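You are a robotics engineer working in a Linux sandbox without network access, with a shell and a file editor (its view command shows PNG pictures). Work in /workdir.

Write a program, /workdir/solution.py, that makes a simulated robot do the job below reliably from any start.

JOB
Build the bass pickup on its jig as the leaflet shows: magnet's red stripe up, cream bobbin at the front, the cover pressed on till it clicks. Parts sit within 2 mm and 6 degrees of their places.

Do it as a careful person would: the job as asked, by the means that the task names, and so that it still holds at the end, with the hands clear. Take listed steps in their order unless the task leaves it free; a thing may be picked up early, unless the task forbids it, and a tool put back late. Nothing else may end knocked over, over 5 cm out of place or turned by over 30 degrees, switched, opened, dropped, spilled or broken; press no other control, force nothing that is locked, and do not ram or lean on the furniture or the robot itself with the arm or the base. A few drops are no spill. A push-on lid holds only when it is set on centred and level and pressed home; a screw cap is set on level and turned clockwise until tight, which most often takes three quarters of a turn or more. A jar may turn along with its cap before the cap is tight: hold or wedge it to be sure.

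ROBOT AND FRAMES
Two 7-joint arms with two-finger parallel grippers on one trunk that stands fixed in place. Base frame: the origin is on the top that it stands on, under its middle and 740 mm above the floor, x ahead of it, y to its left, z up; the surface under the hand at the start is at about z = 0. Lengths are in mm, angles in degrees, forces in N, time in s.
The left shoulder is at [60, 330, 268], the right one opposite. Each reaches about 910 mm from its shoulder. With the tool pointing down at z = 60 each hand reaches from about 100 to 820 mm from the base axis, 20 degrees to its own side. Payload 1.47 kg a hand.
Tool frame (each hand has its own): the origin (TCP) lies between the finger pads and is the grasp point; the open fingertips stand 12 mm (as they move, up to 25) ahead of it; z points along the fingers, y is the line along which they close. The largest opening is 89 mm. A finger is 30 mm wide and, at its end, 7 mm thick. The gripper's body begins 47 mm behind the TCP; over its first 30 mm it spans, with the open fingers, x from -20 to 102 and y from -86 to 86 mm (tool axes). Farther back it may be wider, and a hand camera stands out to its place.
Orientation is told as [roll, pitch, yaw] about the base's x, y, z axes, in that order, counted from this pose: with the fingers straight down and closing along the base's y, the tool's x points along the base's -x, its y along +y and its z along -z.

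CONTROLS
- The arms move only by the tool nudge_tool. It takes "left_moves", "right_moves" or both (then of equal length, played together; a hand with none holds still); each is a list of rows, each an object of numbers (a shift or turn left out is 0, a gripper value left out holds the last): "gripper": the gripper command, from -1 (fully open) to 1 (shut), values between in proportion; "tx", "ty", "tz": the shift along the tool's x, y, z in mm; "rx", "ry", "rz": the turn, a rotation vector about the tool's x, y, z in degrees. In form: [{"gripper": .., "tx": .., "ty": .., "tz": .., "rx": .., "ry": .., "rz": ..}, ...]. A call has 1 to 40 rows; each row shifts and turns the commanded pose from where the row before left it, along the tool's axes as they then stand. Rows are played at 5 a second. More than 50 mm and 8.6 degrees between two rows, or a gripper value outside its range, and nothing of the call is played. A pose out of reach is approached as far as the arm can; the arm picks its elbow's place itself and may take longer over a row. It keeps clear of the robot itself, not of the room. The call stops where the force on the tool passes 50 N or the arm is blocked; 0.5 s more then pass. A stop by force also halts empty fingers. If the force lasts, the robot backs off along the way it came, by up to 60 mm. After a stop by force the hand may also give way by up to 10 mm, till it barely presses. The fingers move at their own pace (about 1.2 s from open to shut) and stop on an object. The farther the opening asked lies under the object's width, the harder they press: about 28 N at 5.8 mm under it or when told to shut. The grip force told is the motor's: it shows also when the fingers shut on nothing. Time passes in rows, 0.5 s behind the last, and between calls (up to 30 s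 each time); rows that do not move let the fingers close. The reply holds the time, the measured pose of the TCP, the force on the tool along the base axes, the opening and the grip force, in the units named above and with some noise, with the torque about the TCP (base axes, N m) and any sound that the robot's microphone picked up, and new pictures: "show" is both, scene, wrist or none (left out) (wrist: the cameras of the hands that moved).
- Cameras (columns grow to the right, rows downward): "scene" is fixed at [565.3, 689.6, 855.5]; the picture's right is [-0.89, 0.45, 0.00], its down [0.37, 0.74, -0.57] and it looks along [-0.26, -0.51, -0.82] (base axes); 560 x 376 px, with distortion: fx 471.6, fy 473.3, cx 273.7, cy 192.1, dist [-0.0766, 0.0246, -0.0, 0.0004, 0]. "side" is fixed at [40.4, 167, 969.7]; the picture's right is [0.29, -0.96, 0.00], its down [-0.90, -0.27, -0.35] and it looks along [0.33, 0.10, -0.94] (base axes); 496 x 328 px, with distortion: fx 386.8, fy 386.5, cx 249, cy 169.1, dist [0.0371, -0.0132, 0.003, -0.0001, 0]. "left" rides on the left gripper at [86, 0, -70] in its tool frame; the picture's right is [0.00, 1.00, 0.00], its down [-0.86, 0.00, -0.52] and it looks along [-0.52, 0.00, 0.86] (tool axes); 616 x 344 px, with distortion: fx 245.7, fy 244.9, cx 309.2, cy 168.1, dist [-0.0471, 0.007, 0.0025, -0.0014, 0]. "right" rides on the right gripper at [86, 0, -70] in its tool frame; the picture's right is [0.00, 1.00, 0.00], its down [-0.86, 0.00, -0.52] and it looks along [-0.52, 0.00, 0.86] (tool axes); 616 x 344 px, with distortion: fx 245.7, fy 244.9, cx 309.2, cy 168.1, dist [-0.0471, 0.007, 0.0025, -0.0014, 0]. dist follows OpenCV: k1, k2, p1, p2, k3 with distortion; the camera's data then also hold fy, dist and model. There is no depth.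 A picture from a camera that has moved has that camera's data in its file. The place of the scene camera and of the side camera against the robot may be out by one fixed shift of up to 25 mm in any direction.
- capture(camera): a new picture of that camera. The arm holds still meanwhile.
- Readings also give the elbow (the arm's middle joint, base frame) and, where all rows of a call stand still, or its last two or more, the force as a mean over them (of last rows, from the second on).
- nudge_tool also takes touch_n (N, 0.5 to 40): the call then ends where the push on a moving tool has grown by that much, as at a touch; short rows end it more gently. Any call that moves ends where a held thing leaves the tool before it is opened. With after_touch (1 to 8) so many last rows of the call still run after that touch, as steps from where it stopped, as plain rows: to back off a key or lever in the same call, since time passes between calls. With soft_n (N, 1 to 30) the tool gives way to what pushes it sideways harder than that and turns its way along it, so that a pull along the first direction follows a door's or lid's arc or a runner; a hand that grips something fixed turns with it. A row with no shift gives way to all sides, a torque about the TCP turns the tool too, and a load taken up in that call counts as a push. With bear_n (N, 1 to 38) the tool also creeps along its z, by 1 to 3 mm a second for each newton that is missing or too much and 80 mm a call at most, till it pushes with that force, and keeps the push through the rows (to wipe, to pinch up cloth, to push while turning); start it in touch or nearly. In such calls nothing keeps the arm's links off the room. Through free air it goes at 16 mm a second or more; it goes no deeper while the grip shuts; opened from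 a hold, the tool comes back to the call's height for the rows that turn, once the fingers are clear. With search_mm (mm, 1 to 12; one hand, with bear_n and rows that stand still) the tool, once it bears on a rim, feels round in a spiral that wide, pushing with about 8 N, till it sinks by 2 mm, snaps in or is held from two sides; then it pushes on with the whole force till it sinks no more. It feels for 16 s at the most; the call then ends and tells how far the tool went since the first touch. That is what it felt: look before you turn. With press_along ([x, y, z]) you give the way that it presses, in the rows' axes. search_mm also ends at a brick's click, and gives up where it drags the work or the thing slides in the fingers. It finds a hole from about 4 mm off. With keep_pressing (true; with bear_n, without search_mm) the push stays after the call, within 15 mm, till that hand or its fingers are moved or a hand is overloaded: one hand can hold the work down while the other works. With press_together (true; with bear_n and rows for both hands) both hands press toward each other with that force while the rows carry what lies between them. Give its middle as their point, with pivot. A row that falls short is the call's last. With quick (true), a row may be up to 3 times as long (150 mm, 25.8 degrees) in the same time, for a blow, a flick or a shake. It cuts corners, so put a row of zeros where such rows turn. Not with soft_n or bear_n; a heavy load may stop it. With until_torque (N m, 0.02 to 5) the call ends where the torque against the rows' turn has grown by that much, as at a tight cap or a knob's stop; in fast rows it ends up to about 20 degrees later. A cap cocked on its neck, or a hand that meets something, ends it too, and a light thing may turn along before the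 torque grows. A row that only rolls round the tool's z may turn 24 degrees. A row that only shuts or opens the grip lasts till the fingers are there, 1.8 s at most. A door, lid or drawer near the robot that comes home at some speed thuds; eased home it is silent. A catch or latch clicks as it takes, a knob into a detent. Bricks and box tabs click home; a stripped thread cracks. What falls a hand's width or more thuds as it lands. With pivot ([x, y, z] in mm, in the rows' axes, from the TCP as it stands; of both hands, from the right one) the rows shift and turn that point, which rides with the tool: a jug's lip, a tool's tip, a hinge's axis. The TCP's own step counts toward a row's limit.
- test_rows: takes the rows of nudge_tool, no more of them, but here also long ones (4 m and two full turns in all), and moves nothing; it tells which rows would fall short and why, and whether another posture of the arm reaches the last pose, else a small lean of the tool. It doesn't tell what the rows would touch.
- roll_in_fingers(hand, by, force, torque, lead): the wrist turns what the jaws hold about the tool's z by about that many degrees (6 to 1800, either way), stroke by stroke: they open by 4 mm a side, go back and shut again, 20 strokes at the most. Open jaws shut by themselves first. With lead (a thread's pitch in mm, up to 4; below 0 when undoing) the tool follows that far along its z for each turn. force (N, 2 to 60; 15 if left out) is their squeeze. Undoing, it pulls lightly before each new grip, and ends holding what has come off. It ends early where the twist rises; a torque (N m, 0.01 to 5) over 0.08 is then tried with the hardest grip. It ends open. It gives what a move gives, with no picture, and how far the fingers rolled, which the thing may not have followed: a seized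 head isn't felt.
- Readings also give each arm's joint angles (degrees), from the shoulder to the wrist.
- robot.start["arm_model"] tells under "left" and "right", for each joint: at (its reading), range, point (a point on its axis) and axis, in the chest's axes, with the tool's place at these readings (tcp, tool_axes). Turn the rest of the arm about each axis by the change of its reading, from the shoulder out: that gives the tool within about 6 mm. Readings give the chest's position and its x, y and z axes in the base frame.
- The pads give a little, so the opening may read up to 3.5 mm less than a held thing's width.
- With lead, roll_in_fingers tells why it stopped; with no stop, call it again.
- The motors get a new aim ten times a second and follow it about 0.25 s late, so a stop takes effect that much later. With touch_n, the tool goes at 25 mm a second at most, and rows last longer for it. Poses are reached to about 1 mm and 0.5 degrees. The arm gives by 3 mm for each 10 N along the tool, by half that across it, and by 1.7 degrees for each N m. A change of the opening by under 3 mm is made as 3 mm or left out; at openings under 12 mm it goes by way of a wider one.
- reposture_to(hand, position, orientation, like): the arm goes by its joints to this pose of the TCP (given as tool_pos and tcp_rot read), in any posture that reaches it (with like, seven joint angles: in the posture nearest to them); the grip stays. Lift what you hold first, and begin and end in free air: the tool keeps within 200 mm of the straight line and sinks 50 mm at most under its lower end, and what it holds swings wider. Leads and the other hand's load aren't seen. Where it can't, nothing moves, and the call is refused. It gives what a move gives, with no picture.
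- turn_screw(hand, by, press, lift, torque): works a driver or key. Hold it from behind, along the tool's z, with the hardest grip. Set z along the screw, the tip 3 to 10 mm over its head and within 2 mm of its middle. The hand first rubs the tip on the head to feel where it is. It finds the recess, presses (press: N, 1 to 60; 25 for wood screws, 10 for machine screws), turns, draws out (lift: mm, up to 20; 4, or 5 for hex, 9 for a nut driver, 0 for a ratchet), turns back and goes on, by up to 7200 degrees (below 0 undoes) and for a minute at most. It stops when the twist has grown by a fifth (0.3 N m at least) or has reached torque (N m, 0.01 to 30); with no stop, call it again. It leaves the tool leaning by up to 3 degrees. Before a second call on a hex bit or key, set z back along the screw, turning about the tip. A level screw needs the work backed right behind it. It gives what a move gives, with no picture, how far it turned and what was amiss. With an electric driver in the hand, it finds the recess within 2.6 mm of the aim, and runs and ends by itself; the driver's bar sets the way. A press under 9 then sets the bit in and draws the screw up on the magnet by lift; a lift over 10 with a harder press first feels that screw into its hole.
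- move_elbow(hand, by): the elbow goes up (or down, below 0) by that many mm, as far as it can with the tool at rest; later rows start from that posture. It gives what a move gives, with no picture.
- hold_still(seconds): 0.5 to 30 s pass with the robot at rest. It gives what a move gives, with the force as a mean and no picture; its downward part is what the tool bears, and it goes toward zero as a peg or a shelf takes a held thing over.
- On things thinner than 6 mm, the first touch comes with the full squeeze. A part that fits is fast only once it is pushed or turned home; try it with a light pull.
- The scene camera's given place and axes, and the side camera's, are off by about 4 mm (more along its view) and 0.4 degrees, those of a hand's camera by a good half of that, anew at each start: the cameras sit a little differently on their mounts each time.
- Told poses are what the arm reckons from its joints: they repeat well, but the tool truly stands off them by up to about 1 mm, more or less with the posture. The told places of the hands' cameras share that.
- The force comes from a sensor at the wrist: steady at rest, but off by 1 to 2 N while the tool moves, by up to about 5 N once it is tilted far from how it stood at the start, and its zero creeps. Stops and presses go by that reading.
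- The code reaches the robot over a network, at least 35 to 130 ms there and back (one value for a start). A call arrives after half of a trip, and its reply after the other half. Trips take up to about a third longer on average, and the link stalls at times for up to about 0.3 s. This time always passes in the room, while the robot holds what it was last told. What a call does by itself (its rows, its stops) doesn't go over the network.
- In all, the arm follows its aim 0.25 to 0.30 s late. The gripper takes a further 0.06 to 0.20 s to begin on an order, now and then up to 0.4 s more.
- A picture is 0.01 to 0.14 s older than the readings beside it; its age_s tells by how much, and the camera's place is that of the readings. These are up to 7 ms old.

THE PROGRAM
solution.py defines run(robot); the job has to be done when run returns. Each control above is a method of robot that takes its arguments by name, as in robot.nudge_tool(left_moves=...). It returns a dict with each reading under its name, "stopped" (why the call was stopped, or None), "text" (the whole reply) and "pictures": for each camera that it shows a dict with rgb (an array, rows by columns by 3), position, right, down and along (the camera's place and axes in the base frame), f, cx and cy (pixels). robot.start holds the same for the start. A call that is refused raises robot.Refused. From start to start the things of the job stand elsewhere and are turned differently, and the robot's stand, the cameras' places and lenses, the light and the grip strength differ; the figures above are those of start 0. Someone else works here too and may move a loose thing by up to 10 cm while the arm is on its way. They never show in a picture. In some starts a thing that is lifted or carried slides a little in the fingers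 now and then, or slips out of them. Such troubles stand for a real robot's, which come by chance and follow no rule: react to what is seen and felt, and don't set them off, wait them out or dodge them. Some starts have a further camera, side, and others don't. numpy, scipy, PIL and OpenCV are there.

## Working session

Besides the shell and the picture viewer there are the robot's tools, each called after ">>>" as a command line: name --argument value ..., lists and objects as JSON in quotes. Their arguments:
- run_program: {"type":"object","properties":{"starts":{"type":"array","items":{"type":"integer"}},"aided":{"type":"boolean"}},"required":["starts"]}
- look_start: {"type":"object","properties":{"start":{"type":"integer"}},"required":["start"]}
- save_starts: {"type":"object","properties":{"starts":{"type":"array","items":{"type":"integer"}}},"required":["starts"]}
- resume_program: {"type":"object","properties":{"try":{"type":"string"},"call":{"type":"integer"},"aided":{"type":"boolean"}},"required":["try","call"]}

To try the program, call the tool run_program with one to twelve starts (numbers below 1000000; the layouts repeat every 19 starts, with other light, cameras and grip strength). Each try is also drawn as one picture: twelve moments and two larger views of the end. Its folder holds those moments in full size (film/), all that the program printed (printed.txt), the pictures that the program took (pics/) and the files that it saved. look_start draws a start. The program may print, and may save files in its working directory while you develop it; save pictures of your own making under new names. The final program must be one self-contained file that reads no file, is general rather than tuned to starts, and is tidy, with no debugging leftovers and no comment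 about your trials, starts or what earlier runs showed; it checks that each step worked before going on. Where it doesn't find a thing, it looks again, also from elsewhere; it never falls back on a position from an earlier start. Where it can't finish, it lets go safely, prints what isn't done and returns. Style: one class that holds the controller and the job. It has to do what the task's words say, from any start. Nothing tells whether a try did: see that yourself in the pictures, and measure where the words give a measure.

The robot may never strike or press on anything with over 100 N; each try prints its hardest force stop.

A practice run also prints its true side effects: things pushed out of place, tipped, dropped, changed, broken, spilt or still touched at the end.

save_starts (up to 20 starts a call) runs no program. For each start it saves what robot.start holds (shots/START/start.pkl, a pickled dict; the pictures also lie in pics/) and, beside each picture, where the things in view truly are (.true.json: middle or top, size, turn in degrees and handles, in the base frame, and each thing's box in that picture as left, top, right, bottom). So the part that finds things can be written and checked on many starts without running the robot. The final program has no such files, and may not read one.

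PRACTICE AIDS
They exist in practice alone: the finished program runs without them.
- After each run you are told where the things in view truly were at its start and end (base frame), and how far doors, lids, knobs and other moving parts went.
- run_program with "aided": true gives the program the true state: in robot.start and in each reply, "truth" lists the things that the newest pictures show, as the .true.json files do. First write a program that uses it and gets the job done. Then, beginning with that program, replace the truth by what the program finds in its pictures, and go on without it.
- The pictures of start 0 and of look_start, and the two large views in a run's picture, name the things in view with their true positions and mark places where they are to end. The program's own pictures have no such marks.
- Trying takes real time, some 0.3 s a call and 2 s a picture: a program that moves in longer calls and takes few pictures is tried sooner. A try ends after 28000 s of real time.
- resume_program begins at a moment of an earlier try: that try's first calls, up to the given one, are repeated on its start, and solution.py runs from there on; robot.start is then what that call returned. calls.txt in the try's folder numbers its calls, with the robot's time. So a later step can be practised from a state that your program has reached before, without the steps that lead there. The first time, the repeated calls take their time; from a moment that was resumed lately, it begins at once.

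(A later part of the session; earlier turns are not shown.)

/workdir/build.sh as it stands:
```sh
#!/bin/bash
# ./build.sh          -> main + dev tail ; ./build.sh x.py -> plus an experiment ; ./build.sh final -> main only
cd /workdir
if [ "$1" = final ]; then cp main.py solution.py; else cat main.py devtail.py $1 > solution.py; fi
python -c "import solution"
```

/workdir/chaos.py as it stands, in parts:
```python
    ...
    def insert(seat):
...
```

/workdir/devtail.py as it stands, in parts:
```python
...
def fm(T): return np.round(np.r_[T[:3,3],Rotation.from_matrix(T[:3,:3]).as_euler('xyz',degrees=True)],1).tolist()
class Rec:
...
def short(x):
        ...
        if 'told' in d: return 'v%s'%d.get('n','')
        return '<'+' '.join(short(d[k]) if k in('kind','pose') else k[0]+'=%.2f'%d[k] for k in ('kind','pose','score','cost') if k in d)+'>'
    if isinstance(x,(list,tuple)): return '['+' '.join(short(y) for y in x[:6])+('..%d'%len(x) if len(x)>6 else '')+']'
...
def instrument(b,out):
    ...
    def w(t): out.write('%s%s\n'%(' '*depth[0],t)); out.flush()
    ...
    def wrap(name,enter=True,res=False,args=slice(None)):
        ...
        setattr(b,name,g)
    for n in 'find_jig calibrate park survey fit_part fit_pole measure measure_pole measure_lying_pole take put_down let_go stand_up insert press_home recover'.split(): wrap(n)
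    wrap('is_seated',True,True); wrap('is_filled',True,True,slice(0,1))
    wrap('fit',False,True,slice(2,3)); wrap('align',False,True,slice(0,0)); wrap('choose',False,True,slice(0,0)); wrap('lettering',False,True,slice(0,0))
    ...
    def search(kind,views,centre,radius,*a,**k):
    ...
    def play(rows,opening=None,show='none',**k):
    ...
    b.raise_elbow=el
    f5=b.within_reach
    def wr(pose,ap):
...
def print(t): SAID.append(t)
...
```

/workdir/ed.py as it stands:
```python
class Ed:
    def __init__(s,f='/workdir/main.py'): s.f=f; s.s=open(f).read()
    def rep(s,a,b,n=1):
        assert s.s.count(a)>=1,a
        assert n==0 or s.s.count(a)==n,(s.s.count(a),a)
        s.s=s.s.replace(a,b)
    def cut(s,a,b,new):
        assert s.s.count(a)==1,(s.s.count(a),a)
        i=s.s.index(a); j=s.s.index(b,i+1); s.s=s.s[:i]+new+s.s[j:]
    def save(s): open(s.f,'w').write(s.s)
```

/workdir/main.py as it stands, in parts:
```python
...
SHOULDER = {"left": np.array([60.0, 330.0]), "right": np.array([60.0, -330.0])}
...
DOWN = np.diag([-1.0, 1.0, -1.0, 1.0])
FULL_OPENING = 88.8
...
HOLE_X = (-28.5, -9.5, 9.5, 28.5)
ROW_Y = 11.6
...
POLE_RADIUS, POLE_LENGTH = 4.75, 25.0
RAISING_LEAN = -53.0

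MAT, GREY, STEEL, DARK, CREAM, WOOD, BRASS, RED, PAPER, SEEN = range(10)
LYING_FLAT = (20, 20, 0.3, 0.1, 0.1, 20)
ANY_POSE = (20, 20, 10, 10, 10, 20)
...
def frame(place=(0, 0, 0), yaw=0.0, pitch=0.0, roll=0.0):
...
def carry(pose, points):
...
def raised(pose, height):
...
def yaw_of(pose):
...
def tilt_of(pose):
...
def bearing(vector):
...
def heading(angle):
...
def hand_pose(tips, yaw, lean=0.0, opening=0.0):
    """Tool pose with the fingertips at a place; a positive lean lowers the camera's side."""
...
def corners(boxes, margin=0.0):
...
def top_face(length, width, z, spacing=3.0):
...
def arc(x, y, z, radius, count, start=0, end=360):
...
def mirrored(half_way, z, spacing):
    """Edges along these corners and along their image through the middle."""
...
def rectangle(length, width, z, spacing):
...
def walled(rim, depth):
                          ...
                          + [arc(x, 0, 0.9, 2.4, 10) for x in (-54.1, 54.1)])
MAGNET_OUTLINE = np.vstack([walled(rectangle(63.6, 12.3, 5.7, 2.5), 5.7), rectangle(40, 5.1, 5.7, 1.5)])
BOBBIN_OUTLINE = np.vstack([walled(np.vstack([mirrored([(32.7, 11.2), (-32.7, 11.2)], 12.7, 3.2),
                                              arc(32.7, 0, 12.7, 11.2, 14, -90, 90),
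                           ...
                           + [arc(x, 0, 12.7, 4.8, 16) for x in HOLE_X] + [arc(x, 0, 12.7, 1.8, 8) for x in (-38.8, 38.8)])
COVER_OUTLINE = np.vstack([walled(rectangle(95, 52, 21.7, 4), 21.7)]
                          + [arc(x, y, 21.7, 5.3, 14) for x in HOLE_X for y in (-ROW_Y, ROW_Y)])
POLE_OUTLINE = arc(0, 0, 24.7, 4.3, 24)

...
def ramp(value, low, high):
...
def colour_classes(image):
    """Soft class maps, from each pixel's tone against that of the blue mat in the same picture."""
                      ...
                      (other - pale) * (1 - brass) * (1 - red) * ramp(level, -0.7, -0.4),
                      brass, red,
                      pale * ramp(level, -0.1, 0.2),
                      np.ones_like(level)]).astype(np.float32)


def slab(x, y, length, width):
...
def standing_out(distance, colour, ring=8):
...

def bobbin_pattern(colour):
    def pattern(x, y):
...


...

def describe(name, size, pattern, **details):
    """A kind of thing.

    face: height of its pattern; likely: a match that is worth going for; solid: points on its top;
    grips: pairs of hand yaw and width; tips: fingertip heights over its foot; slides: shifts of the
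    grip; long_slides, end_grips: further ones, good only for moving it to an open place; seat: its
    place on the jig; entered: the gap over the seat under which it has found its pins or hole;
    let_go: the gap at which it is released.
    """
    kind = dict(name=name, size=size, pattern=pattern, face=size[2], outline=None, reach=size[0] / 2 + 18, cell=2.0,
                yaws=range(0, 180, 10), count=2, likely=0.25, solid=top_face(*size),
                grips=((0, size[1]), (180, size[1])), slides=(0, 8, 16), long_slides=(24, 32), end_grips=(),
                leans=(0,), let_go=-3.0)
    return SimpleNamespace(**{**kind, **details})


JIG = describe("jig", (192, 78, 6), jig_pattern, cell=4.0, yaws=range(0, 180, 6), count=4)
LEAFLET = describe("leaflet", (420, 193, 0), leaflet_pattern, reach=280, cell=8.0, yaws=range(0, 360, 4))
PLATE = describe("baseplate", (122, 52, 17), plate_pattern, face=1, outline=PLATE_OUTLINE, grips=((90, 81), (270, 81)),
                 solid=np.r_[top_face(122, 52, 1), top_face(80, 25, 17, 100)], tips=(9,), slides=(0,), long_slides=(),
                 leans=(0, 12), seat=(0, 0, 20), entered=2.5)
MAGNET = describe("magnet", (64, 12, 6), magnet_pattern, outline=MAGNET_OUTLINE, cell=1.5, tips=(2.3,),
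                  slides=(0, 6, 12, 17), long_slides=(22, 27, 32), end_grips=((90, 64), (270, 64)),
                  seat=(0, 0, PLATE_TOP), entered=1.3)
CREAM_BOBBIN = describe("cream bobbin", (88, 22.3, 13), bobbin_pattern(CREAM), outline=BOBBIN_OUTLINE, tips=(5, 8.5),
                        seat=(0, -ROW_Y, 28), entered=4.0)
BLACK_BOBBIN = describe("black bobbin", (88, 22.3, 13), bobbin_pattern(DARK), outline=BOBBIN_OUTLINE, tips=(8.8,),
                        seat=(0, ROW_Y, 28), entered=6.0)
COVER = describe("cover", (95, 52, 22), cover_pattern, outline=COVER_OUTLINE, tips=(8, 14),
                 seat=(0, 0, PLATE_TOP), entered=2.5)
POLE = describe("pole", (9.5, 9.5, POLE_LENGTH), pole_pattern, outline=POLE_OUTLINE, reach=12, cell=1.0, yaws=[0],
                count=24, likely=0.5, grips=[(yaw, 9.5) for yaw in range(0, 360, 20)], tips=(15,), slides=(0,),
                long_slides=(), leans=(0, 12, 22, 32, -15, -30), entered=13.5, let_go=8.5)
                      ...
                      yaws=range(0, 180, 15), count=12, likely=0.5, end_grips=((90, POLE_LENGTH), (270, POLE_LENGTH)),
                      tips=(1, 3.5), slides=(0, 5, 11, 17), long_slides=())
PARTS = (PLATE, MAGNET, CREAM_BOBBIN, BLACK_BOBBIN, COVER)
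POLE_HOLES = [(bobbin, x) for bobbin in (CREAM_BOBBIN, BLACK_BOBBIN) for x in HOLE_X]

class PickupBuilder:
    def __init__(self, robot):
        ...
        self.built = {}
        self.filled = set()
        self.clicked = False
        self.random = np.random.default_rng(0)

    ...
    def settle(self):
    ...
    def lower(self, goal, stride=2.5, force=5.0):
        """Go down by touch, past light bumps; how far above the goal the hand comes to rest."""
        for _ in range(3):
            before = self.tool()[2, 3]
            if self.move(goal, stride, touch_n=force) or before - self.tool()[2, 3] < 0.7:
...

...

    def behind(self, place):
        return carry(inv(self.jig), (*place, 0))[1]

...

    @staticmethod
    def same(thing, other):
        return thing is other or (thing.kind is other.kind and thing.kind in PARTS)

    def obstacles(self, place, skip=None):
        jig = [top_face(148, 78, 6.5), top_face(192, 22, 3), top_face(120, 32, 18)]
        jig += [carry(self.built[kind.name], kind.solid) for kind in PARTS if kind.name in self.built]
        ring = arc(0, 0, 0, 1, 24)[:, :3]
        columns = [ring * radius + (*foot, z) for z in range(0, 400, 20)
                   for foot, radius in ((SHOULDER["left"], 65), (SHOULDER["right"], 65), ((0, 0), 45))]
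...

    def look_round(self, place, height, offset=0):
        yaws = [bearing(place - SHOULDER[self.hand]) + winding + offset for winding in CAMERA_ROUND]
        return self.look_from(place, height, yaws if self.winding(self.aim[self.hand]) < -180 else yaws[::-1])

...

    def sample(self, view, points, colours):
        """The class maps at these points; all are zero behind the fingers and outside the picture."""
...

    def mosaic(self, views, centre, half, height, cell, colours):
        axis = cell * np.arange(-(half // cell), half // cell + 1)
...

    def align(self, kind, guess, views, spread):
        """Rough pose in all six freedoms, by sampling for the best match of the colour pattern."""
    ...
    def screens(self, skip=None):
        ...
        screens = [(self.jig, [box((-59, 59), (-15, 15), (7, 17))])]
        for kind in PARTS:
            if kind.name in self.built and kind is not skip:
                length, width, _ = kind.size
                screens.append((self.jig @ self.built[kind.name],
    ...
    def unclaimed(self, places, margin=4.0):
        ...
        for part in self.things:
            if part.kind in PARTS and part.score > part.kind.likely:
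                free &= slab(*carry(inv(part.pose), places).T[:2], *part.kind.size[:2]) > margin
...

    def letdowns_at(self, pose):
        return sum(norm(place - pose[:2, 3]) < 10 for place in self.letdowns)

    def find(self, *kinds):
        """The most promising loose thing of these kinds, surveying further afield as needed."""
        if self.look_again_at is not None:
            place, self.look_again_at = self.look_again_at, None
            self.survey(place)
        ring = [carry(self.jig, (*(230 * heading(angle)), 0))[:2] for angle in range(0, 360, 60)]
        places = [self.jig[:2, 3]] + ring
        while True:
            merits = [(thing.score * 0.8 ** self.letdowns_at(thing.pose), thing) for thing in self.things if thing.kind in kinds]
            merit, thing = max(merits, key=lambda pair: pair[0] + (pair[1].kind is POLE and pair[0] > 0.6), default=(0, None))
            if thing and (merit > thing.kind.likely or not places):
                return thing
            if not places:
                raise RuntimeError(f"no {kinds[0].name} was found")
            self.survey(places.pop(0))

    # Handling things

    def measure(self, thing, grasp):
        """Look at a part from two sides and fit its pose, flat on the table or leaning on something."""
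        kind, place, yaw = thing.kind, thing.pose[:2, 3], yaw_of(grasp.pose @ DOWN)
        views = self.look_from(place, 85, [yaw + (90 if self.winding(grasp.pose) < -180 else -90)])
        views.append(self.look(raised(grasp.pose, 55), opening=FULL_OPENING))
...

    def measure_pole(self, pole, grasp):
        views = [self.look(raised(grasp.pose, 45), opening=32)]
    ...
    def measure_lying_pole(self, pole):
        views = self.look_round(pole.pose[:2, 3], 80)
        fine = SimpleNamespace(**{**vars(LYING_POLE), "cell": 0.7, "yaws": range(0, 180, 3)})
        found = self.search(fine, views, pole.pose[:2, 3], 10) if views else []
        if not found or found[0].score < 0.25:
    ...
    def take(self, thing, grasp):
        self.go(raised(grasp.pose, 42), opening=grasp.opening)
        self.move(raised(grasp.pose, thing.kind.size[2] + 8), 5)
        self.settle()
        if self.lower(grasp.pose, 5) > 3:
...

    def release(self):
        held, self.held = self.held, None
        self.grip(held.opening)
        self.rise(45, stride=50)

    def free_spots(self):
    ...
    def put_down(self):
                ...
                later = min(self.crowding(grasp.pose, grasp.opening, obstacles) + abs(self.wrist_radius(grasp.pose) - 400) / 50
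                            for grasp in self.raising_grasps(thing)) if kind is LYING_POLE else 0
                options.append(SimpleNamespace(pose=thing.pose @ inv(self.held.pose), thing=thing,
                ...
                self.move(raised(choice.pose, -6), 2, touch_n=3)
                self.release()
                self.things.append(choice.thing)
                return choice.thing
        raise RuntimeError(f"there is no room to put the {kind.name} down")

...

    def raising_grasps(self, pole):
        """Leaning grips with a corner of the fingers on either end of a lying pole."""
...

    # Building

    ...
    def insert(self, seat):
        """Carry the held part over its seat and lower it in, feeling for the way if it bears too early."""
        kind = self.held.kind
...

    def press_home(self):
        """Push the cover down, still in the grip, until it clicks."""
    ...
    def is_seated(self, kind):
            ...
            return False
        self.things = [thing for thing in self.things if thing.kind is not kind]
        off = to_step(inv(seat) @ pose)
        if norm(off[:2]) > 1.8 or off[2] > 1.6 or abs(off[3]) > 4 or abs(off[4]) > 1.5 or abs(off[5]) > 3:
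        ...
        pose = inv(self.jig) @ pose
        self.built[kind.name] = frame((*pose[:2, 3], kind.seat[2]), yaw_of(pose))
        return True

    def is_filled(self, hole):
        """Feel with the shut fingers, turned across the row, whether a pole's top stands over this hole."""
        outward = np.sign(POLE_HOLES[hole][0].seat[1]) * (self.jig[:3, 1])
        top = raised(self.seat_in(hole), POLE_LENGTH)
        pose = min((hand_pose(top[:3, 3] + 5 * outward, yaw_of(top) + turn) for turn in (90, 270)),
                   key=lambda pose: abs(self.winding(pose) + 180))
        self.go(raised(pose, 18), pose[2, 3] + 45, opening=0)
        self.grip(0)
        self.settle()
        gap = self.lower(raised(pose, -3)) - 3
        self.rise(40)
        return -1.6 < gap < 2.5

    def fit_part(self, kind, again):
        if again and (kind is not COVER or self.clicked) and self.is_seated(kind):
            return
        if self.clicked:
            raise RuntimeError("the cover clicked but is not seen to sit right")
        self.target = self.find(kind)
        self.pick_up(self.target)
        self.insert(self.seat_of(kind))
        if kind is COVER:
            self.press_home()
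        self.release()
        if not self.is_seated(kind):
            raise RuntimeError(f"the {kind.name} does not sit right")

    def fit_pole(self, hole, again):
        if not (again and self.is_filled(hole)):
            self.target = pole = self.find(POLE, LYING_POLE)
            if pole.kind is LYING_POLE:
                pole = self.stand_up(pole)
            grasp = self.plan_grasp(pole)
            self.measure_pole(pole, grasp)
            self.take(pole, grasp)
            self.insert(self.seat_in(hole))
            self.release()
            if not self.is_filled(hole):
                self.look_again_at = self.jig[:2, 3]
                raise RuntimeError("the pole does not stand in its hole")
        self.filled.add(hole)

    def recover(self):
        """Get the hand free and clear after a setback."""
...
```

View /workdir/view/a.png

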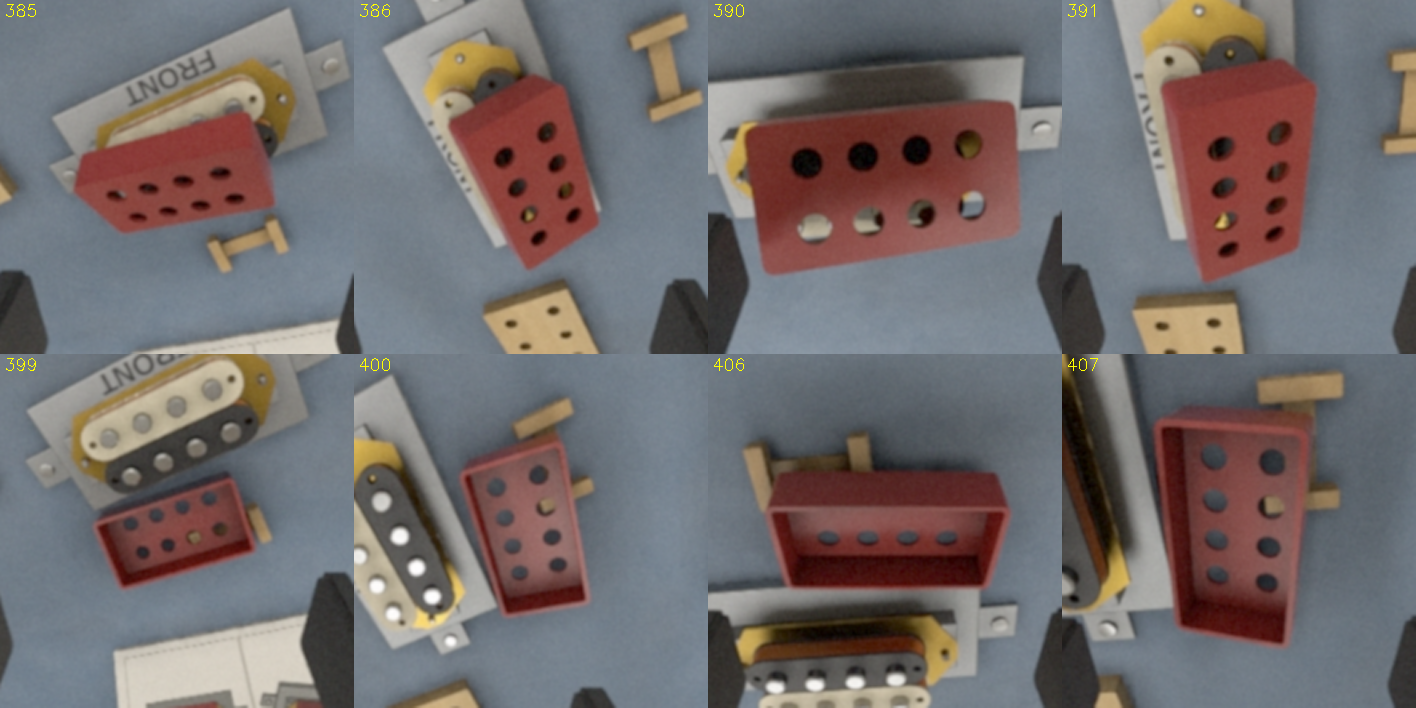

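```bash
cd /workdir && cat > e2.py <<'E'
from ed import Ed
e=Ed()
e.rep('MAT, GREY, STEEL, DARK, CREAM, WOOD, BRASS, RED, PAPER, SEEN = range(10)','MAT, GREY, STEEL, DARK, CREAM, WOOD, BRASS, RED, COPPER, PAPER, SEEN = range(11)')
e.rep('''                      brass, red,
''','''                      brass, red,
                      ramp(redder, 0.4, 0.55) * ramp(-bluer, 0.45, 0.6),
''')
e.rep('''MAGNET_OUTLINE = np.vstack([walled(rectangle(63.6, 12.3, 5.7, 2.5), 5.7), rectangle(40, 5.1, 5.7, 1.5)])
''','''BAR_OUTLINE = walled(rectangle(63.6, 12.3, 5.7, 2.5), 5.7)
MAGNET_OUTLINE = np.vstack([BAR_OUTLINE, rectangle(40, 5.1, 5.7, 1.5)])
''')
e.cut('COVER_OUTLINE = np.vstack','POLE_OUTLINE','''SHELL_OUTLINE = walled(rectangle(95, 52, 21.7, 4), 21.7)
COVER_OUTLINE, UPTURNED_COVER_OUTLINE = [
    np.vstack([SHELL_OUTLINE] + [arc(x, y, z, 5.3, 14) for x in HOLE_X for y in (-ROW_Y, ROW_Y)]) for z in (21.7, 1.2)]
''')
e.rep('''def bobbin_pattern(colour):''','''def upturned_magnet_pattern(x, y):
    body = slab(x, y, 64, 12)
    return [(body < 0, STEEL, 0, 1), (body < 0, DARK, 0.5, 1), (body < 3, RED, 1, -3)] + standing_out(body, STEEL, 6)


def magnet_edge_pattern(x, y):
    """The magnet on its side, with the stripe facing along y."""
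    body = slab(x, y, 64, 6)
    return [(body < 0, STEEL, 0, 1), (body < 0, DARK, 0.5, 1),
            (slab(x, y - 6, 36, 4) < 0, RED, 0.8, 2)] + standing_out(body, STEEL, 6)


def winding_pattern(x, y):
    body = slab(x, y, 76, 9)
    return [(body < 0, COPPER, 0, 1), ((body > 2) & (body < 9), COPPER, 1, -1)]


def bobbin_pattern(colour):''')
e.cut('def describe(','JIG = describe','''def describe(name, size, pattern, **details):
    """A kind of thing, or one way in which a thing may lie.

    face: height of its pattern; likely: a match that is worth going for; solid: points on its top;
    grips: pairs of hand yaw and width; tips: fingertip heights over its foot; slides: shifts of the
    grip; long_slides, end_grips: further ones, good only for moving it to an open place; seat: its
    place on the jig; entered: the gap over the seat under which it has found its pins or hole;
    let_go: the gap at which it is released; upright: the kind that it is when the right way up;
    righted: the frame on it that is set on the table to get it so; by_end: that takes a leaning grip.
    """
    kind = SimpleNamespace(name=name, size=size, pattern=pattern, face=size[2], outline=None, reach=size[0] / 2 + 18,
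                           cell=2.0, yaws=range(0, 180, 10), count=2, likely=0.25, solid=top_face(*size),
                           grips=((0, size[1]), (180, size[1])), slides=(0, 8, 16), long_slides=(24, 32),
                           end_grips=(), leans=(0,), let_go=-3.0, by_end=False)
    vars(kind).update({"upright": kind, **details})
    return kind


''')
e.rep('''tips=(1, 3.5), slides=(0, 5, 11, 17), long_slides=())
PARTS = (PLATE, MAGNET, CREAM_BOBBIN, BLACK_BOBBIN, COVER)
''','''tips=(1, 3.5), slides=(0, 5, 11, 17), long_slides=(), upright=POLE, by_end=True,
                      righted=frame((-POLE_LENGTH / 2, 0, POLE_RADIUS), pitch=90))
PARTS = (PLATE, MAGNET, CREAM_BOBBIN, BLACK_BOBBIN, COVER)
FALLEN = (describe("upturned magnet", MAGNET.size, upturned_magnet_pattern, outline=BAR_OUTLINE, cell=1.5, tips=(2.3,),
                   end_grips=MAGNET.end_grips, upright=MAGNET, by_end=True, righted=frame((-32, 0, 6), pitch=103)),
          describe("magnet on its side", (64, 6, 12), magnet_edge_pattern, cell=1.5, yaws=range(0, 360, 6), tips=(8,),
                   outline=walled(rectangle(63.6, 5.7, 12.3, 2.5), 12.3), upright=MAGNET,
                   righted=frame((0, -3, 0), roll=-40)),
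          *[describe("bobbin on its side", (88, 12.7, 22.3), winding_pattern, face=20, yaws=range(0, 180, 6), tips=(15,),
                     outline=walled(mirrored([(32.7, 6.35), (-32.7, 6.35)], 22.3, 3), 22.3), upright=bobbin,
                     righted=frame((0, -6.35, 0), roll=-40)) for bobbin in (CREAM_BOBBIN, BLACK_BOBBIN)],
          describe("upturned cover", COVER.size, cover_pattern, face=2, outline=UPTURNED_COVER_OUTLINE, tips=COVER.tips,
                   upright=COVER, by_end=True, righted=frame((-47.5, 0, 22), pitch=112)))
''')
e.rep('''        self.filled = set()
''','''        self.fallen = []
        self.before_poles = []
        self.filled, self.seem_filled = set(), set()
''')
e.rep('''    def behind(self, place):''','''    def untwist_arm(self):
        """Undo the twist that the upper arm gathers over many turns of the hand, high over the jig."""
        if abs(self.readings[self.hand + "_joint angles"][2]) < 80:
            return
        azimuth = self.azimuth(self.jig)
        self.go(frame((*self.jig[:2, 3], 210), azimuth - 180) @ DOWN)
        try:
            self.readings.update(self.robot.reposture_to(
                hand=self.hand, position=self.readings[self.hand + "_tool_pos"],
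                orientation=self.readings[self.hand + "_tcp_rot"],
                like=[float(azimuth if self.hand == "right" else -azimuth), 0, 0, 120, 0, 65, 0]))
        except self.robot.Refused as refusal:
            print(f"The arm stays twisted: {refusal}")
        self.settle()

    def behind(self, place):''')
e.rep('''        return thing is other or (thing.kind is other.kind and thing.kind in PARTS)''','''        return thing is other or (thing.kind.upright is other.kind.upright and thing.kind.upright is not POLE)''')
e.rep('''        ring = arc(0, 0, 0, 1, 24)[:, :3]
''','''        jig += [carry(inv(self.jig) @ self.seat_in(hole), POLE.solid) for hole in self.filled]
        ring = arc(0, 0, 0, 1, 24)[:, :3]
''')
e.rep('''    def look_round(self, place, height, offset=0):
''','''    def look_round(self, place, height, offset=0):
        self.untwist_arm()
''')
e.cut('    def sample(self','    def mosaic','''    def cover_up(self, view, layer, solids):
        for solid in solids:
            cv2.fillConvexPoly(layer, cv2.convexHull(np.round(self.project(view, solid)).astype(np.int32)), 0)
        return layer

    def past_the_fingers(self, view):
        fingers = [carry(view.tool, finger) for finger in corners(view.fingers, 1.0)]
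        return self.cover_up(view, np.ones(view.image.shape[:2], np.float32), fingers)

    def mark_changes(self, view, before):
        """Class as steel whatever differs from an earlier picture from the same pose, fitted poles aside."""
        sheet = carry(self.jig, top_face(160, 100, 25, 1000))
        shift = cv2.getPerspectiveTransform(*[np.float32(self.project(each, sheet)) for each in (before, view)])
        old = np.log(cv2.warpPerspective(before.image, shift, view.image.shape[1::-1]) + 8)
        new = np.log(view.image + 8)
        new -= np.median(new - old, (0, 1))
        old, new = [np.dstack([logs.mean(2), 2 * (logs[..., 0] - logs[..., 2])]) for logs in (old, new)]
        near = np.ones((3, 3))
        beyond = np.maximum(new - cv2.dilate(old, near), (cv2.erode(old, near) - new) * [0.5, 1]).max(2)
        changed = cv2.morphologyEx(np.float32(ramp(beyond, 0.04, 0.1)), cv2.MORPH_CLOSE, near)
        stub = np.vstack([arc(0, 0, z, POLE_RADIUS + 1.2, 12)[:, :3] for z in (19, POLE_LENGTH)])
        self.cover_up(view, changed, [carry(self.seat_in(hole), stub) for hole in self.filled])
        free = self.past_the_fingers(view)
        view.classes = {STEEL: changed * free, MAT: free, SEEN: free}
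        return view

    def sample(self, view, points, colours):
        """The class maps at these points; all are zero behind the fingers and outside the picture."""
        if view.classes is None:
            free = self.past_the_fingers(view)
            view.classes = [layer * free for layer in np.moveaxis(colour_classes(view.image), 2, 0)]
        pixels = self.project(view, points.astype(np.float32))
        return np.array([cv2.remap(view.classes[colour], pixels, None, cv2.INTER_LINEAR) for colour in colours])

''')
e.rep('''    def align(self, kind, guess''','''    @staticmethod
    def finer(kind):
        return SimpleNamespace(**{**vars(kind), "cell": 0.7, "yaws": range(0, 180, 3) if kind.by_end else [0]})

    def align(self, kind, guess''')
e.rep('''            if part.kind in PARTS and part.score''','''            if part.kind.upright is not POLE and part.score''')
e.rep('''        for kind in PARTS:
            if kind.name not in self.built:
                found = self.search''','''        for kind in [*PARTS, *self.fallen]:
            if kind.upright.name not in self.built:
                found = self.search''')
e.cut('    def letdowns_at','    def find(self','''    def letdowns_at(self, pose):
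        return sum(norm(place - pose[:2, 3]) < 10 for place in self.letdowns)

    def find_stray_pole(self):
        """A pole that has fallen onto the jig, if there is one; poles that seem to be in a hole are noted."""
        if self.before_poles[0].camera != self.hand:
            self.change_hands()
        self.untwist_arm()
        views = [self.mark_changes(self.look(view.tool, opening=FULL_OPENING), view) for view in self.before_poles]
        found = [pole for kind in (POLE, LYING_POLE) for floor in np.arange(1.5, 50, 5) for pole in self.search(
            kind, views, self.jig[:2, 3], 105, lambda places: self.beside_jig(places) < 6, floor)]
        taken = []
        for pole in sorted(found, key=lambda pole: -pole.score):
            place, floor = pole.pose[:2, 3], pole.pose[2, 3]
            if pole.score < 0.4 or self.letdowns_at(pole.pose) > 2 or any(norm(place - other) < 12 for other in taken):
                continue
            taken.append(place)
            holes = [hole for hole in range(len(POLE_HOLES)) if norm(self.seat_in(hole)[:2, 3] - place) < 4]
            if not (holes and pole.kind is POLE and floor < 29):
                return SimpleNamespace(**{**vars(self.search(self.finer(pole.kind), views, place, 3, floor=floor)[0]),
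                                          "kind": pole.kind})
            self.seem_filled.update(holes)
        return None

''')
e.cut('    def measure(self, thing','    def measure_pole','''    def locate(self, kind, views, near):
        """A part of this kind near a pose, flat on the table or leaning on something, with the fit's quality."""
        found = self.search(kind, views, near[:2, 3], 40, floor=near[2, 3])
        if not found:
            return SimpleNamespace(score=0, quality=0)
        part, guess = found[0], found[0].pose
        part.pose, part.quality = self.fit(kind.outline, guess, views, LYING_FLAT)
        to_beat = part.quality + 0.05
        for _ in range(3):
            rough = self.align(kind, raised(guess, 5), views, (5, 5, 8, 9, 9, 4))
            pose, quality = self.fit(kind.outline, rough, views, ANY_POSE)
            if quality > to_beat:
                part.pose, part.quality, to_beat = pose, quality, quality
            if part.quality > 0.75:
                break
        return part

    def measure(self, thing, grasp):
        """Look at a part from two sides, or from all if it may have fallen over, and fit its pose."""
        upright, place, yaw = thing.kind.upright, thing.pose[:2, 3], yaw_of(grasp.pose @ DOWN)
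        if self.fallen:
            views = self.look_round(place, 85)
        else:
            views = self.look_from(place, 85, [yaw + (90 if self.winding(grasp.pose) < -180 else -90)])
        views.append(self.look(raised(grasp.pose, 55), opening=FULL_OPENING))
        best = max((self.locate(kind, views, thing.pose) for kind in (upright, *self.fallen)),
                   key=lambda part: part.score * part.quality)
        if best.quality < (0.5 if self.letdowns_at(thing.pose) else 0.62):
            raise RuntimeError(f"the {upright.name} could not be measured")
        thing.kind, thing.pose = best.kind, best.pose
        self.things = [other for other in self.things if other.kind.upright is not upright] + [thing]
        self.note_wood(views, thing.pose[:2, 3], 60)

''')
e.rep('''        fine = SimpleNamespace(**{**vars(LYING_POLE), "cell": 0.7, "yaws": range(0, 180, 3)})
        found = self.search(fine, views''','''        found = self.search(self.finer(LYING_POLE), views''')
e.rep('''        self.go(raised(grasp.pose, 42), opening=grasp.opening)
        self.move(raised(grasp.pose, thing.kind.size[2] + 8), 5)
''','''        self.go(thing.pose @ raised(grasp.local, 42), opening=grasp.opening)
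        self.move(thing.pose @ raised(grasp.local, thing.kind.size[2] + 8), 5)
''')
e.rep('''    def release(self):
        held, self.held = self.held, None
        self.grip(held.opening)
        self.rise(45, stride=50)
''','''    def release(self, draw_back=False):
        held, self.held = self.held, None
        self.grip(held.opening)
        if draw_back:
            self.move(self.aim[self.hand] @ frame((0, 0, -20)), 8)
        self.rise(45, stride=50)
''')
e.rep('''if kind is LYING_POLE else 0''','''if kind.by_end else 0''')
e.rep('''                self.release()
                self.things.append(choice.thing)
                return choice.thing
''','''                self.release(draw_back=kind is not POLE and tilt_of(choice.pose) > 30)
                self.things.append(choice.thing)
                return
''')
e.cut('    def raising_grasps','    # Building','''    def raising_grasps(self, thing):
        """Leaning grips with a corner of the fingers near either end of a lying thing."""
        (length, width, _), (cos, sin) = thing.kind.size, heading(-RAISING_LEAN)
        local = hand_pose((0.32 * length - 15 * cos, 0, 15 * sin - 0.3), 0, RAISING_LEAN, width)
        return [self.grasp_option(thing, frame(yaw=yaw) @ local, width) for yaw in (0, 180)]

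    def turn_over(self, thing):
        """Right a thing that lies the wrong way up or, if there is no room for that, move it to an open place."""
        kind, grasp, righted = thing.kind, self.plan_grasp(thing), thing.kind.righted
        if kind.by_end:
            around = carry(inv(thing.pose), self.obstacles(thing.pose[:2, 3], thing))
            free = np.min(slab(*around.T[:2], *kind.size[:2]), initial=np.inf) > 5 and tilt_of(thing.pose) < 5
            raising = free and not self.letdowns_at(thing.pose) % 2 and self.choose(self.raising_grasps(thing), thing, worst=6)
            grasp, righted = (raising, frame(yaw=yaw_of(raising.local @ DOWN)) @ righted) if raising else (grasp, None)
        self.take(thing, grasp)
        if righted is not None:
            self.held.kind, self.held.pose = kind.upright, self.held.pose @ righted
        self.put_down()
        if righted is not None and kind is not LYING_POLE:
            self.look_again_at = self.things.pop().pose[:2, 3]

    def pick_up(self, kind):
        """Take a part in a grip that suits the jig, first righting it or moving it to an open place if need be."""
        for _ in range(5):
            self.target = part = self.find(kind, *self.fallen)
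            self.measure(part, self.plan_grasp(part))
            if part.kind is not kind:
                self.turn_over(part)
                continue
            grasp = self.plan_grasp(part)
            self.take(part, grasp)
            if grasp.direct:
                return
            self.put_down()
        raise RuntimeError(f"the {kind.name} could not be taken the right way")

    def pick_up_pole(self):
        """Take a standing pole, first standing a lying one on its end if there is no other."""
        for _ in range(5):
            self.target = pole = self.find(POLE, LYING_POLE)
            grasp = self.plan_grasp(pole)
            if pole.kind is POLE:
                self.measure_pole(pole, grasp)
                self.take(pole, grasp)
                return
            self.measure_lying_pole(pole)
            self.turn_over(pole)
        raise RuntimeError("the pole could not be stood up")

    def clear_jig(self):
        """Move poles that have fallen onto the jig to the table."""
        for _ in range(4):
            self.target = pole = self.find_stray_pole()
            if pole is None:
                return
            self.take(pole, self.plan_grasp(pole))
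            self.put_down()
        raise RuntimeError("there are still poles lying on the jig")

''')
e.cut('        for _ in range(3):\n            above = raised(seat','    def press_home','''        for attempt in range(3):
            above = raised(seat @ inv(self.held.pose), clear + 8)
            if kind is POLE:
                self.go(above, above[2, 3])
            else:
                self.check_hold(self.look(above, above[2, 3]))
            aside = 0.8 * heading(self.random.uniform(0, 360)) * (attempt > 0)
            goal = frame((*aside, 0)) @ seat @ inv(self.held.pose)
            self.move(raised(goal, clear), 3)
            self.settle()
            if self.feel_way_in(goal):
                return
            self.rise(above[2, 3] - self.tool()[2, 3] + 10, stride=50)
        raise RuntimeError(f"the {kind.name} did not go in")

    def feel_way_in(self, goal):
        """Lower the held part, feeling round wherever it bears too early; whether it has entered."""
        kind = self.held.kind
        gap = self.lower(raised(goal, kind.let_go)) + kind.let_go
        for turn in range(3):
            if gap <= kind.entered + (turn > 0):
                break
            self.play([{}, {}, {}], bear_n=8, search_mm=5, press_along=np.round(-self.tool()[2, :3], 3).tolist())
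            self.settle()
            before, gap = gap, self.tool()[2, 3] - goal[2, 3]
            if before - gap < 3:
                break
        return gap <= kind.entered + 1

''')
e.rep('"""Carry the held part over its seat and lower it in, feeling for the way if it bears too early."""','"""Carry the held part over its seat and lower it in, with up to three goes."""')
e.rep('''        self.things = [thing for thing in self.things if thing.kind is not kind]
        off =''','''        self.things = [thing for thing in self.things if thing.kind.upright is not kind]
        off =''')
e.rep('''        self.built[kind.name] = frame((*pose[:2, 3], kind.seat[2]), yaw_of(pose))
''','''        self.built[kind.name] = frame((*pose[:2, 3], kind.seat[2]), yaw_of(pose))
        self.before_poles = views
''')
e.cut('    def is_filled','    def recover','''    def is_filled(self, hole):
        """Feel with the shut fingers, turned across the row, whether a pole's top stands over this hole."""
        top, outward = raised(self.seat_in(hole), POLE_LENGTH), np.sign(POLE_HOLES[hole][0].seat[1])
        outward *= np.sign(top[:3, 1] @ self.jig[:3, 1])
        probe = self.choose([SimpleNamespace(pose=top @ frame(pitch=pitch, roll=roll) @ hand_pose((0, 5 * outward, 0), turn),
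                                             opening=0, cost=abs(pitch + roll) / 4)
                             for turn in (90, 270) for pitch, roll in ((0, 0), (7, 0), (-7, 0), (0, 7), (0, -7))])
        if probe is None:
            raise RuntimeError("the hole cannot be felt")
        self.go(raised(probe.pose, 18), probe.pose[2, 3] + 45, opening=0)
        self.grip(0)
        self.settle()
        gap = self.lower(raised(probe.pose, -3)) - 3
        self.rise(40)
        if gap > 2.5:
            raise RuntimeError("something stands too high over the hole")
        return gap > -1.6

    def fit_part(self, kind, again):
        self.fallen = [lie for lie in FALLEN if again and lie.upright is kind]
        if again and (kind is not COVER or self.clicked) and self.is_seated(kind):
            return
        if self.clicked:
            raise RuntimeError("the cover clicked but is not seen to sit right")
        self.pick_up(kind)
        self.insert(self.seat_of(kind))
        if kind is COVER:
            self.press_home()
        self.release()
        if not self.is_seated(kind):
            raise RuntimeError(f"the {kind.name} does not sit right")

    def fit_pole(self, hole, again):
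        if again:
            self.clear_jig()
        if not ((again or hole in self.seem_filled) and self.is_filled(hole)):
            self.pick_up_pole()
            self.insert(self.seat_in(hole))
            self.release()
            self.look_again_at = self.jig[:2, 3]
            if not self.is_filled(hole):
                raise RuntimeError("the pole does not stand in its hole")
            self.look_again_at = None
        self.filled.add(hole)

''')
e.save()
e=Ed('/workdir/devtail.py')
e.rep("put_down let_go stand_up insert","put_down let_go turn_over clear_jig insert")
e.rep("wrap('is_seated',True,True);","wrap('is_seated',True,True); wrap('find_stray_pole',True,True); wrap('locate',False,True,slice(0,1));")
e.rep("for k in ('kind','pose','score','cost') if k in d)","for k in ('kind','pose','score','quality','cost') if k in d)")
e.rep("    f5=b.within_reach","""    f7=b.untwist_arm
    def ut():
        n=len(b.robot.log); j=b.readings[b.hand+'_joint angles']; f7()
        if len(b.robot.log)>n: w('untwist#%d %s -> %s'%(n,j,b.readings[b.hand+'_joint angles']))
    b.untwist_arm=ut
    f5=b.within_reach""")
e.save()
E
python e2.py && ./build.sh && cat > t1.py <<'E'
from off import *
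import time
for run,vs,loc,up,fl in (('019_start37',(58,60,63,65),None,MAGNET,0),('019_start37',(79,80),None,MAGNET,0),('019_start32',(81,82,83,84),(60,63,3),MAGNET,0),('019_start23',(74,75,76,77),(0,1,28),MAGNET,21),('019_start28',(75,77,78,79),(-61,94,11),CREAM_BOBBIN,0),('019_start19',(399,400,401,402),(25,75,0),COVER,0),('019_start19',(399,400,401,402,407),(25,75,0),COVER,0),('019_start19',(385,386,387,389,391),(14,10,0),COVER,41),('019_start22',None,(4,61,0),MAGNET,0),('019_start22',None,(58,59,0),COVER,0),('019_start27',None,(-22,95,0),CREAM_BOBBIN,0),('019_start36',None,(-60,54,0),CREAM_BOBBIN,0)):
    o=Off(run); b=o.b
    if vs is None:
        i=[i for i,l in enumerate(o.T) if 'DROP '+up.name in l][0]
        vs=[int(n) for n in re.findall(r'v(\d+)',next(l for l in o.T[i:] if 'things [' in l))]
    c=np.array([407,101,6.]) if loc is None else carry(b.jig,loc)
    V=[o.V(n) for n in vs]; print(run,vs,np.round(c))
    for k in [up]+[k for k in FALLEN if k.upright is up]:
        t=time.time(); p=b.locate(k,V,frame((*c[:2],fl)))
        far=b.search(k,V,c[:2],210,lambda pl:b.on_the_table(pl,10)&(norm(pl[:,:2]-c[:2],axis=1)>40))
        print('   %-20s'%k.name,'s%.2f q%.2f'%(p.score,p.quality),fm(p.pose) if p.score else '','elsewhere %.2f'%(far[0].score if far else 0),'%.1fs'%(time.time()-t))
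E
python t1.py
```

```text
019_start37 (58, 60, 63, 65) [407. 101.   6.]
   magnet               s0.08 q0.44 [404.9, 101.3, 0.2, -0.0, 0.0, 109.8] elsewhere 0.12 2.6s
   upturned magnet      s0.30 q0.59 [405.5, 101.4, 0.1, 0.0, 0.0, 109.8] elsewhere 0.27 3.0s
   magnet on its side   s0.58 q0.91 [403.1, 100.6, -0.5, 0.0, 0.0, -70.1] elsewhere 0.28 4.0s
019_start37 (79, 80) [407. 101.   6.]
   magnet               s0.27 q0.69 [408.2, 101.7, -1.2, -34.1, -0.0, 110.0] elsewhere 0.16 1.7s
   upturned magnet      s0.22 q0.78 [405.2, 100.5, 3.4, -37.1, -1.2, 109.1] elsewhere 0.23 2.0s
   magnet on its side   s0.85 q0.86 [403.7, 100.7, -0.3, -0.0, 0.0, -70.6] elsewhere 0.27 3.8s
019_start32 (81, 82, 83, 84) [356. 111.   3.]
   magnet               s0.00 q0.00  elsewhere 0.14 0.9s
   upturned magnet      s0.72 q0.88 [354.2, 110.8, -2.1, 7.8, -0.4, 14.0] elsewhere 0.25 1.6s
   magnet on its side   s0.41 q0.62 [355.8, 112.0, 0.0, -0.0, -0.0, 13.3] elsewhere 0.20 4.9s
019_start23 (74, 75, 76, 77) [355. 197.  28.]
   magnet               s0.15 q0.55 [358.7, 194.2, 23.6, -25.9, -0.1, 41.8] elsewhere 0.16 2.3s
   upturned magnet      s0.27 q0.59 [329.0, 218.4, 20.8, 0.0, -0.0, 45.1] elsewhere 0.27 2.9s
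   magnet on its side   s0.48 q0.82 [355.9, 197.5, 20.8, 0.0, 0.0, -137.8] elsewhere 0.32 4.1s
019_start28 (75, 77, 78, 79) [462. 175.  11.]
   cream bobbin         s0.15 q0.48 [459.4, 177.6, 4.3, 30.4, -0.5, 29.2] elsewhere 0.08 1.9s
   bobbin on its side   s0.83 q0.97 [458.2, 173.4, -0.1, 0.0, 0.0, 29.0] elsewhere 0.43 0.5s
019_start19 (399, 400, 401, 402) [390. 128.   0.]
   cover                s0.50 q0.70 [387.6, 120.4, -13.8, -11.5, 0.8, 39.5] elsewhere 0.28 1.9s
   upturned cover       s0.42 q0.92 [385.3, 123.7, 6.3, -14.1, 0.1, 39.6] elsewhere 0.27 0.8s
019_start19 (399, 400, 401, 402, 407) [390. 128.   0.]
   cover                s0.46 q0.71 [387.9, 120.0, -13.2, -12.8, 0.7, 39.6] elsewhere 0.28 2.2s
   upturned cover       s0.43 q0.84 [385.2, 123.6, 6.4, -14.1, -0.1, 39.6] elsewhere 0.28 1.1s
019_start19 (385, 386, 387, 389, 391) [351. 181.   0.]
   cover                s0.47 q0.86 [350.8, 185.4, 37.6, 23.4, -11.4, 40.6] elsewhere 0.25 1.2s
   upturned cover       s0.48 q0.37 [353.3, 177.4, 55.1, 13.3, -12.9, 41.3] elsewhere 0.23 2.4s
019_start22 [59, 60, 61, 62] [394. 152.   0.]
   magnet               s0.64 q0.89 [394.6, 151.5, -0.6, -0.0, -0.0, 15.9] elsewhere 0.10 1.5s
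   upturned magnet      s0.22 q0.79 [389.2, 186.3, 0.1, -0.0, -0.0, 44.8] elsewhere 0.33 1.7s
   magnet on its side   s0.25 q0.81 [393.8, 154.8, -5.7, 41.4, 0.3, 15.8] elsewhere 0.40 3.8s
019_start22 [477, 478, 479, 480] [354. 115.   0.]
   cover                s0.48 q0.99 [353.2, 115.9, 3.6, 9.7, -0.0, 38.8] elsewhere 0.30 1.0s
   upturned cover       s0.31 q0.74 [355.3, 113.2, 24.0, 10.7, -0.2, 38.9] elsewhere 0.26 1.8s
019_start27 [117, 118, 119, 120] [288. 105.   0.]
   cream bobbin         s0.60 q0.87 [288.7, 103.8, -0.1, -0.0, 0.0, 174.0] elsewhere 0.32 1.0s
   bobbin on its side   s0.07 q0.51 [287.9, 71.6, 1.8, 52.1, 1.8, 172.8] elsewhere 0.12 1.2s
019_start36 [83, 84, 85, 86] [399. 168.   0.]
   cream bobbin         s0.48 q0.98 [398.9, 169.3, 5.5, 2.9, -7.7, 107.0] elsewhere 0.31 1.1s
   bobbin on its side   s0.08 q0.43 [367.4, 179.3, 12.1, -17.6, 17.6, 139.3] elsewhere 0.08 1.2s
```

```bash
cd /workdir && cat > e2.py <<'E'
from ed import Ed
e=Ed()
e.rep('''            if quality > to_beat:
''','''            if quality > to_beat and carry(pose, top_face(*kind.size[:2], 0, 200))[:, 2].min() > -2.5:
''')
e.rep('tilt_of(thing.pose) < 5','tilt_of(thing.pose) < 10')
e.rep('''        if best.quality < (0.5 if self.letdowns_at(thing.pose) else 0.62):''','''        if best.quality < (0.5 if self.letdowns_at(thing.pose) else 0.62) or best.score < best.kind.likely - 0.14:''')
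e.cut('FALLEN = (','POLE_HOLES','''FALLEN = (describe("upturned magnet", MAGNET.size, upturned_magnet_pattern, outline=BAR_OUTLINE, cell=1.5, likely=0.42,
                   tips=(2.3,), end_grips=MAGNET.end_grips, upright=MAGNET, by_end=True,
                   righted=frame((-32, 0, 6), pitch=103)),
          describe("magnet on its side", (64, 6, 12), magnet_edge_pattern, cell=1.5, yaws=range(0, 360, 6), likely=0.42,
                   outline=walled(rectangle(63.6, 5.7, 12.3, 2.5), 12.3), tips=(8,), upright=MAGNET,
                   righted=frame((0, -3, 0), roll=-40)),
          *[describe("bobbin on its side", (88, 12.7, 22.3), winding_pattern, face=20, yaws=range(0, 180, 6), likely=0.55,
                     outline=walled(mirrored([(32.7, 6.35), (-32.7, 6.35)], 22.3, 3), 22.3), tips=(15,), upright=bobbin,
                     righted=frame((0, -6.35, 0), roll=-40)) for bobbin in (CREAM_BOBBIN, BLACK_BOBBIN)],
          describe("upturned cover", COVER.size, cover_pattern, face=2, outline=UPTURNED_COVER_OUTLINE, likely=0.35,
                   tips=COVER.tips, upright=COVER, by_end=True, righted=frame((-47.5, 0, 22), pitch=112)))
''')
e.cut('            merits = [','                return thing','''            merits = [(thing.score / thing.kind.likely * 0.8 ** self.letdowns_at(thing.pose), thing)
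                      for thing in self.things if thing.kind in kinds]
            merit, thing = max(merits, key=lambda pair: pair[0] + 2 * (pair[1].kind is POLE and pair[0] > 1.2),
                               default=(0, None))
            if thing and (merit > 1 or not places):
''')
e.save()
E
python e2.py; cat > chaos2.py <<'E'

def truth_line(b,word,skip=lambda t:False):
    r=b.robot.capture(camera='scene'); r2=b.robot.capture(camera=b.hand)
    seen={tuple(t['centre']):t for rr in (r,r2) for t in (rr.get('truth') or []) if word in t['name'] and 'rest' not in t['name']}
    return '; '.join('%s tilt %s z%s'%(short(carry(inv(b.jig),t['centre']).round()),t.get('tilt'),t.get('foot_top_z')) for t in seen.values() if not skip(t))
def JOB(b):
    rng=np.random.default_rng(int(abs(b.readings['left_tool_pos'][0]*1000+b.readings['right_tool_pos'][1]*10+np.asarray(b.robot.start['pictures']['left']['rgb']).sum()))%2**31)
    MODE=globals().get('FORCE') or ('parts' if rng.random()<0.5 else 'poles'); b.w('MODE '+MODE)
    armed=[False]; first=[True]
    ins=b.insert; fol=b.follow; per=b.persist; tov=b.turn_over
    WORD={'baseplate':'baseplate','magnet':'bar magnet','cover':'cover','pole':'pole piece'}
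    def insert(seat):
        kind=b.held.kind; f=first[0]; first[0]=False
        if f and MODE=='parts' and kind is not PLATE:
            spot=b.free_spots()[0]; az=bearing(spot-SHOULDER[b.hand])
            if kind is COVER or (kind is MAGNET and rng.random()<0.4):
                b.put_down(); t=b.things[-1]; b.measure(t,b.plan_grasp(t)); lie=[k for k in FALLEN if k.upright is kind and k.by_end][0]
                t.kind=lie; tov(t)
            else:
                b.go(frame((*spot,120),az-180)@DOWN,120)
                pose=frame((*spot,75),az-180,roll=58*rng.choice([-1,1]))@DOWN
                b.move(raised(pose,45)); b.move(pose,15); b.held=None; b.grip(FULL_OPENING); b.rise(80); b.look_again_at=spot
                b.go(frame((*spot,150),az-180)@DOWN,150)
            b.target=None
            b.w('DROP %s: %s'%(kind.name,truth_line(b,WORD.get(kind.name,kind.name))))
            raise RuntimeError('the part slipped out of the fingers (made to)')
        if kind is COVER and MODE=='parts': raise SystemExit
        armed[0]=f and kind is POLE and rng.random()<0.55
        return ins(seat)
    def turn_over(t):
        k=t.kind; tov(t)
        if k.upright is not POLE: b.w('TURNED %s: %s'%(k.name,truth_line(b,WORD.get(k.upright.name,k.upright.name))))
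    def follow(poses,opening=None,show='none',**k):
        if time.time()-b.t0>5500: raise SystemExit
        if not (armed[0] and b.held): return fol(poses,opening,show,**k)
        near=[i for i,p in enumerate(poses) if norm(p[:2,3]-b.jig[:2,3])<55]
        if not near: return fol(poses,opening,show,**k)
        armed[0]=False
        i=int(rng.choice(near)); rows,aim=b.rows_for(poses[:i+1]); rows+=[{'gripper':float(np.clip(1-2*(b.held.width+14)/FULL_OPENING,-1,1))}]
        b.held=None
        b.play(rows+[{}]*4); b.settle(); b.look_again_at=b.tool()[:2,3]
        b.w('DROP pole at %s: %s'%(short(carry(inv(b.jig),b.tool()[:3,3])),truth_line(b,'pole piece',lambda t:t['centre'][2] in (13,35) and t.get('tilt',0)<3)))
        raise RuntimeError('the part slipped out of the fingers (made to)')
    fsp=b.find_stray_pole
    def stray():
        r=fsp(); b.w('STRAY %s filled %s seem %s truth: %s'%(r and (r.kind.name,short(inv(b.jig)@r.pose),round(r.score,2)),sorted(b.filled),sorted(b.seem_filled),truth_line(b,'pole piece',lambda t:t['centre'][2] in (13,35) and t.get('tilt',0)<3))); return r
    def persist(step,subject):
        first[0]=True
        if MODE=='parts' and isinstance(subject,int): return
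        per(step,subject)
    b.insert=insert; b.follow=follow; b.persist=persist; b.turn_over=turn_over; b.find_stray_pole=stray
    try: b.run()
    except SystemExit: b.w('EXIT'); print('ended early')
E
./build.sh chaos2.py
```

```text
(no output)
```

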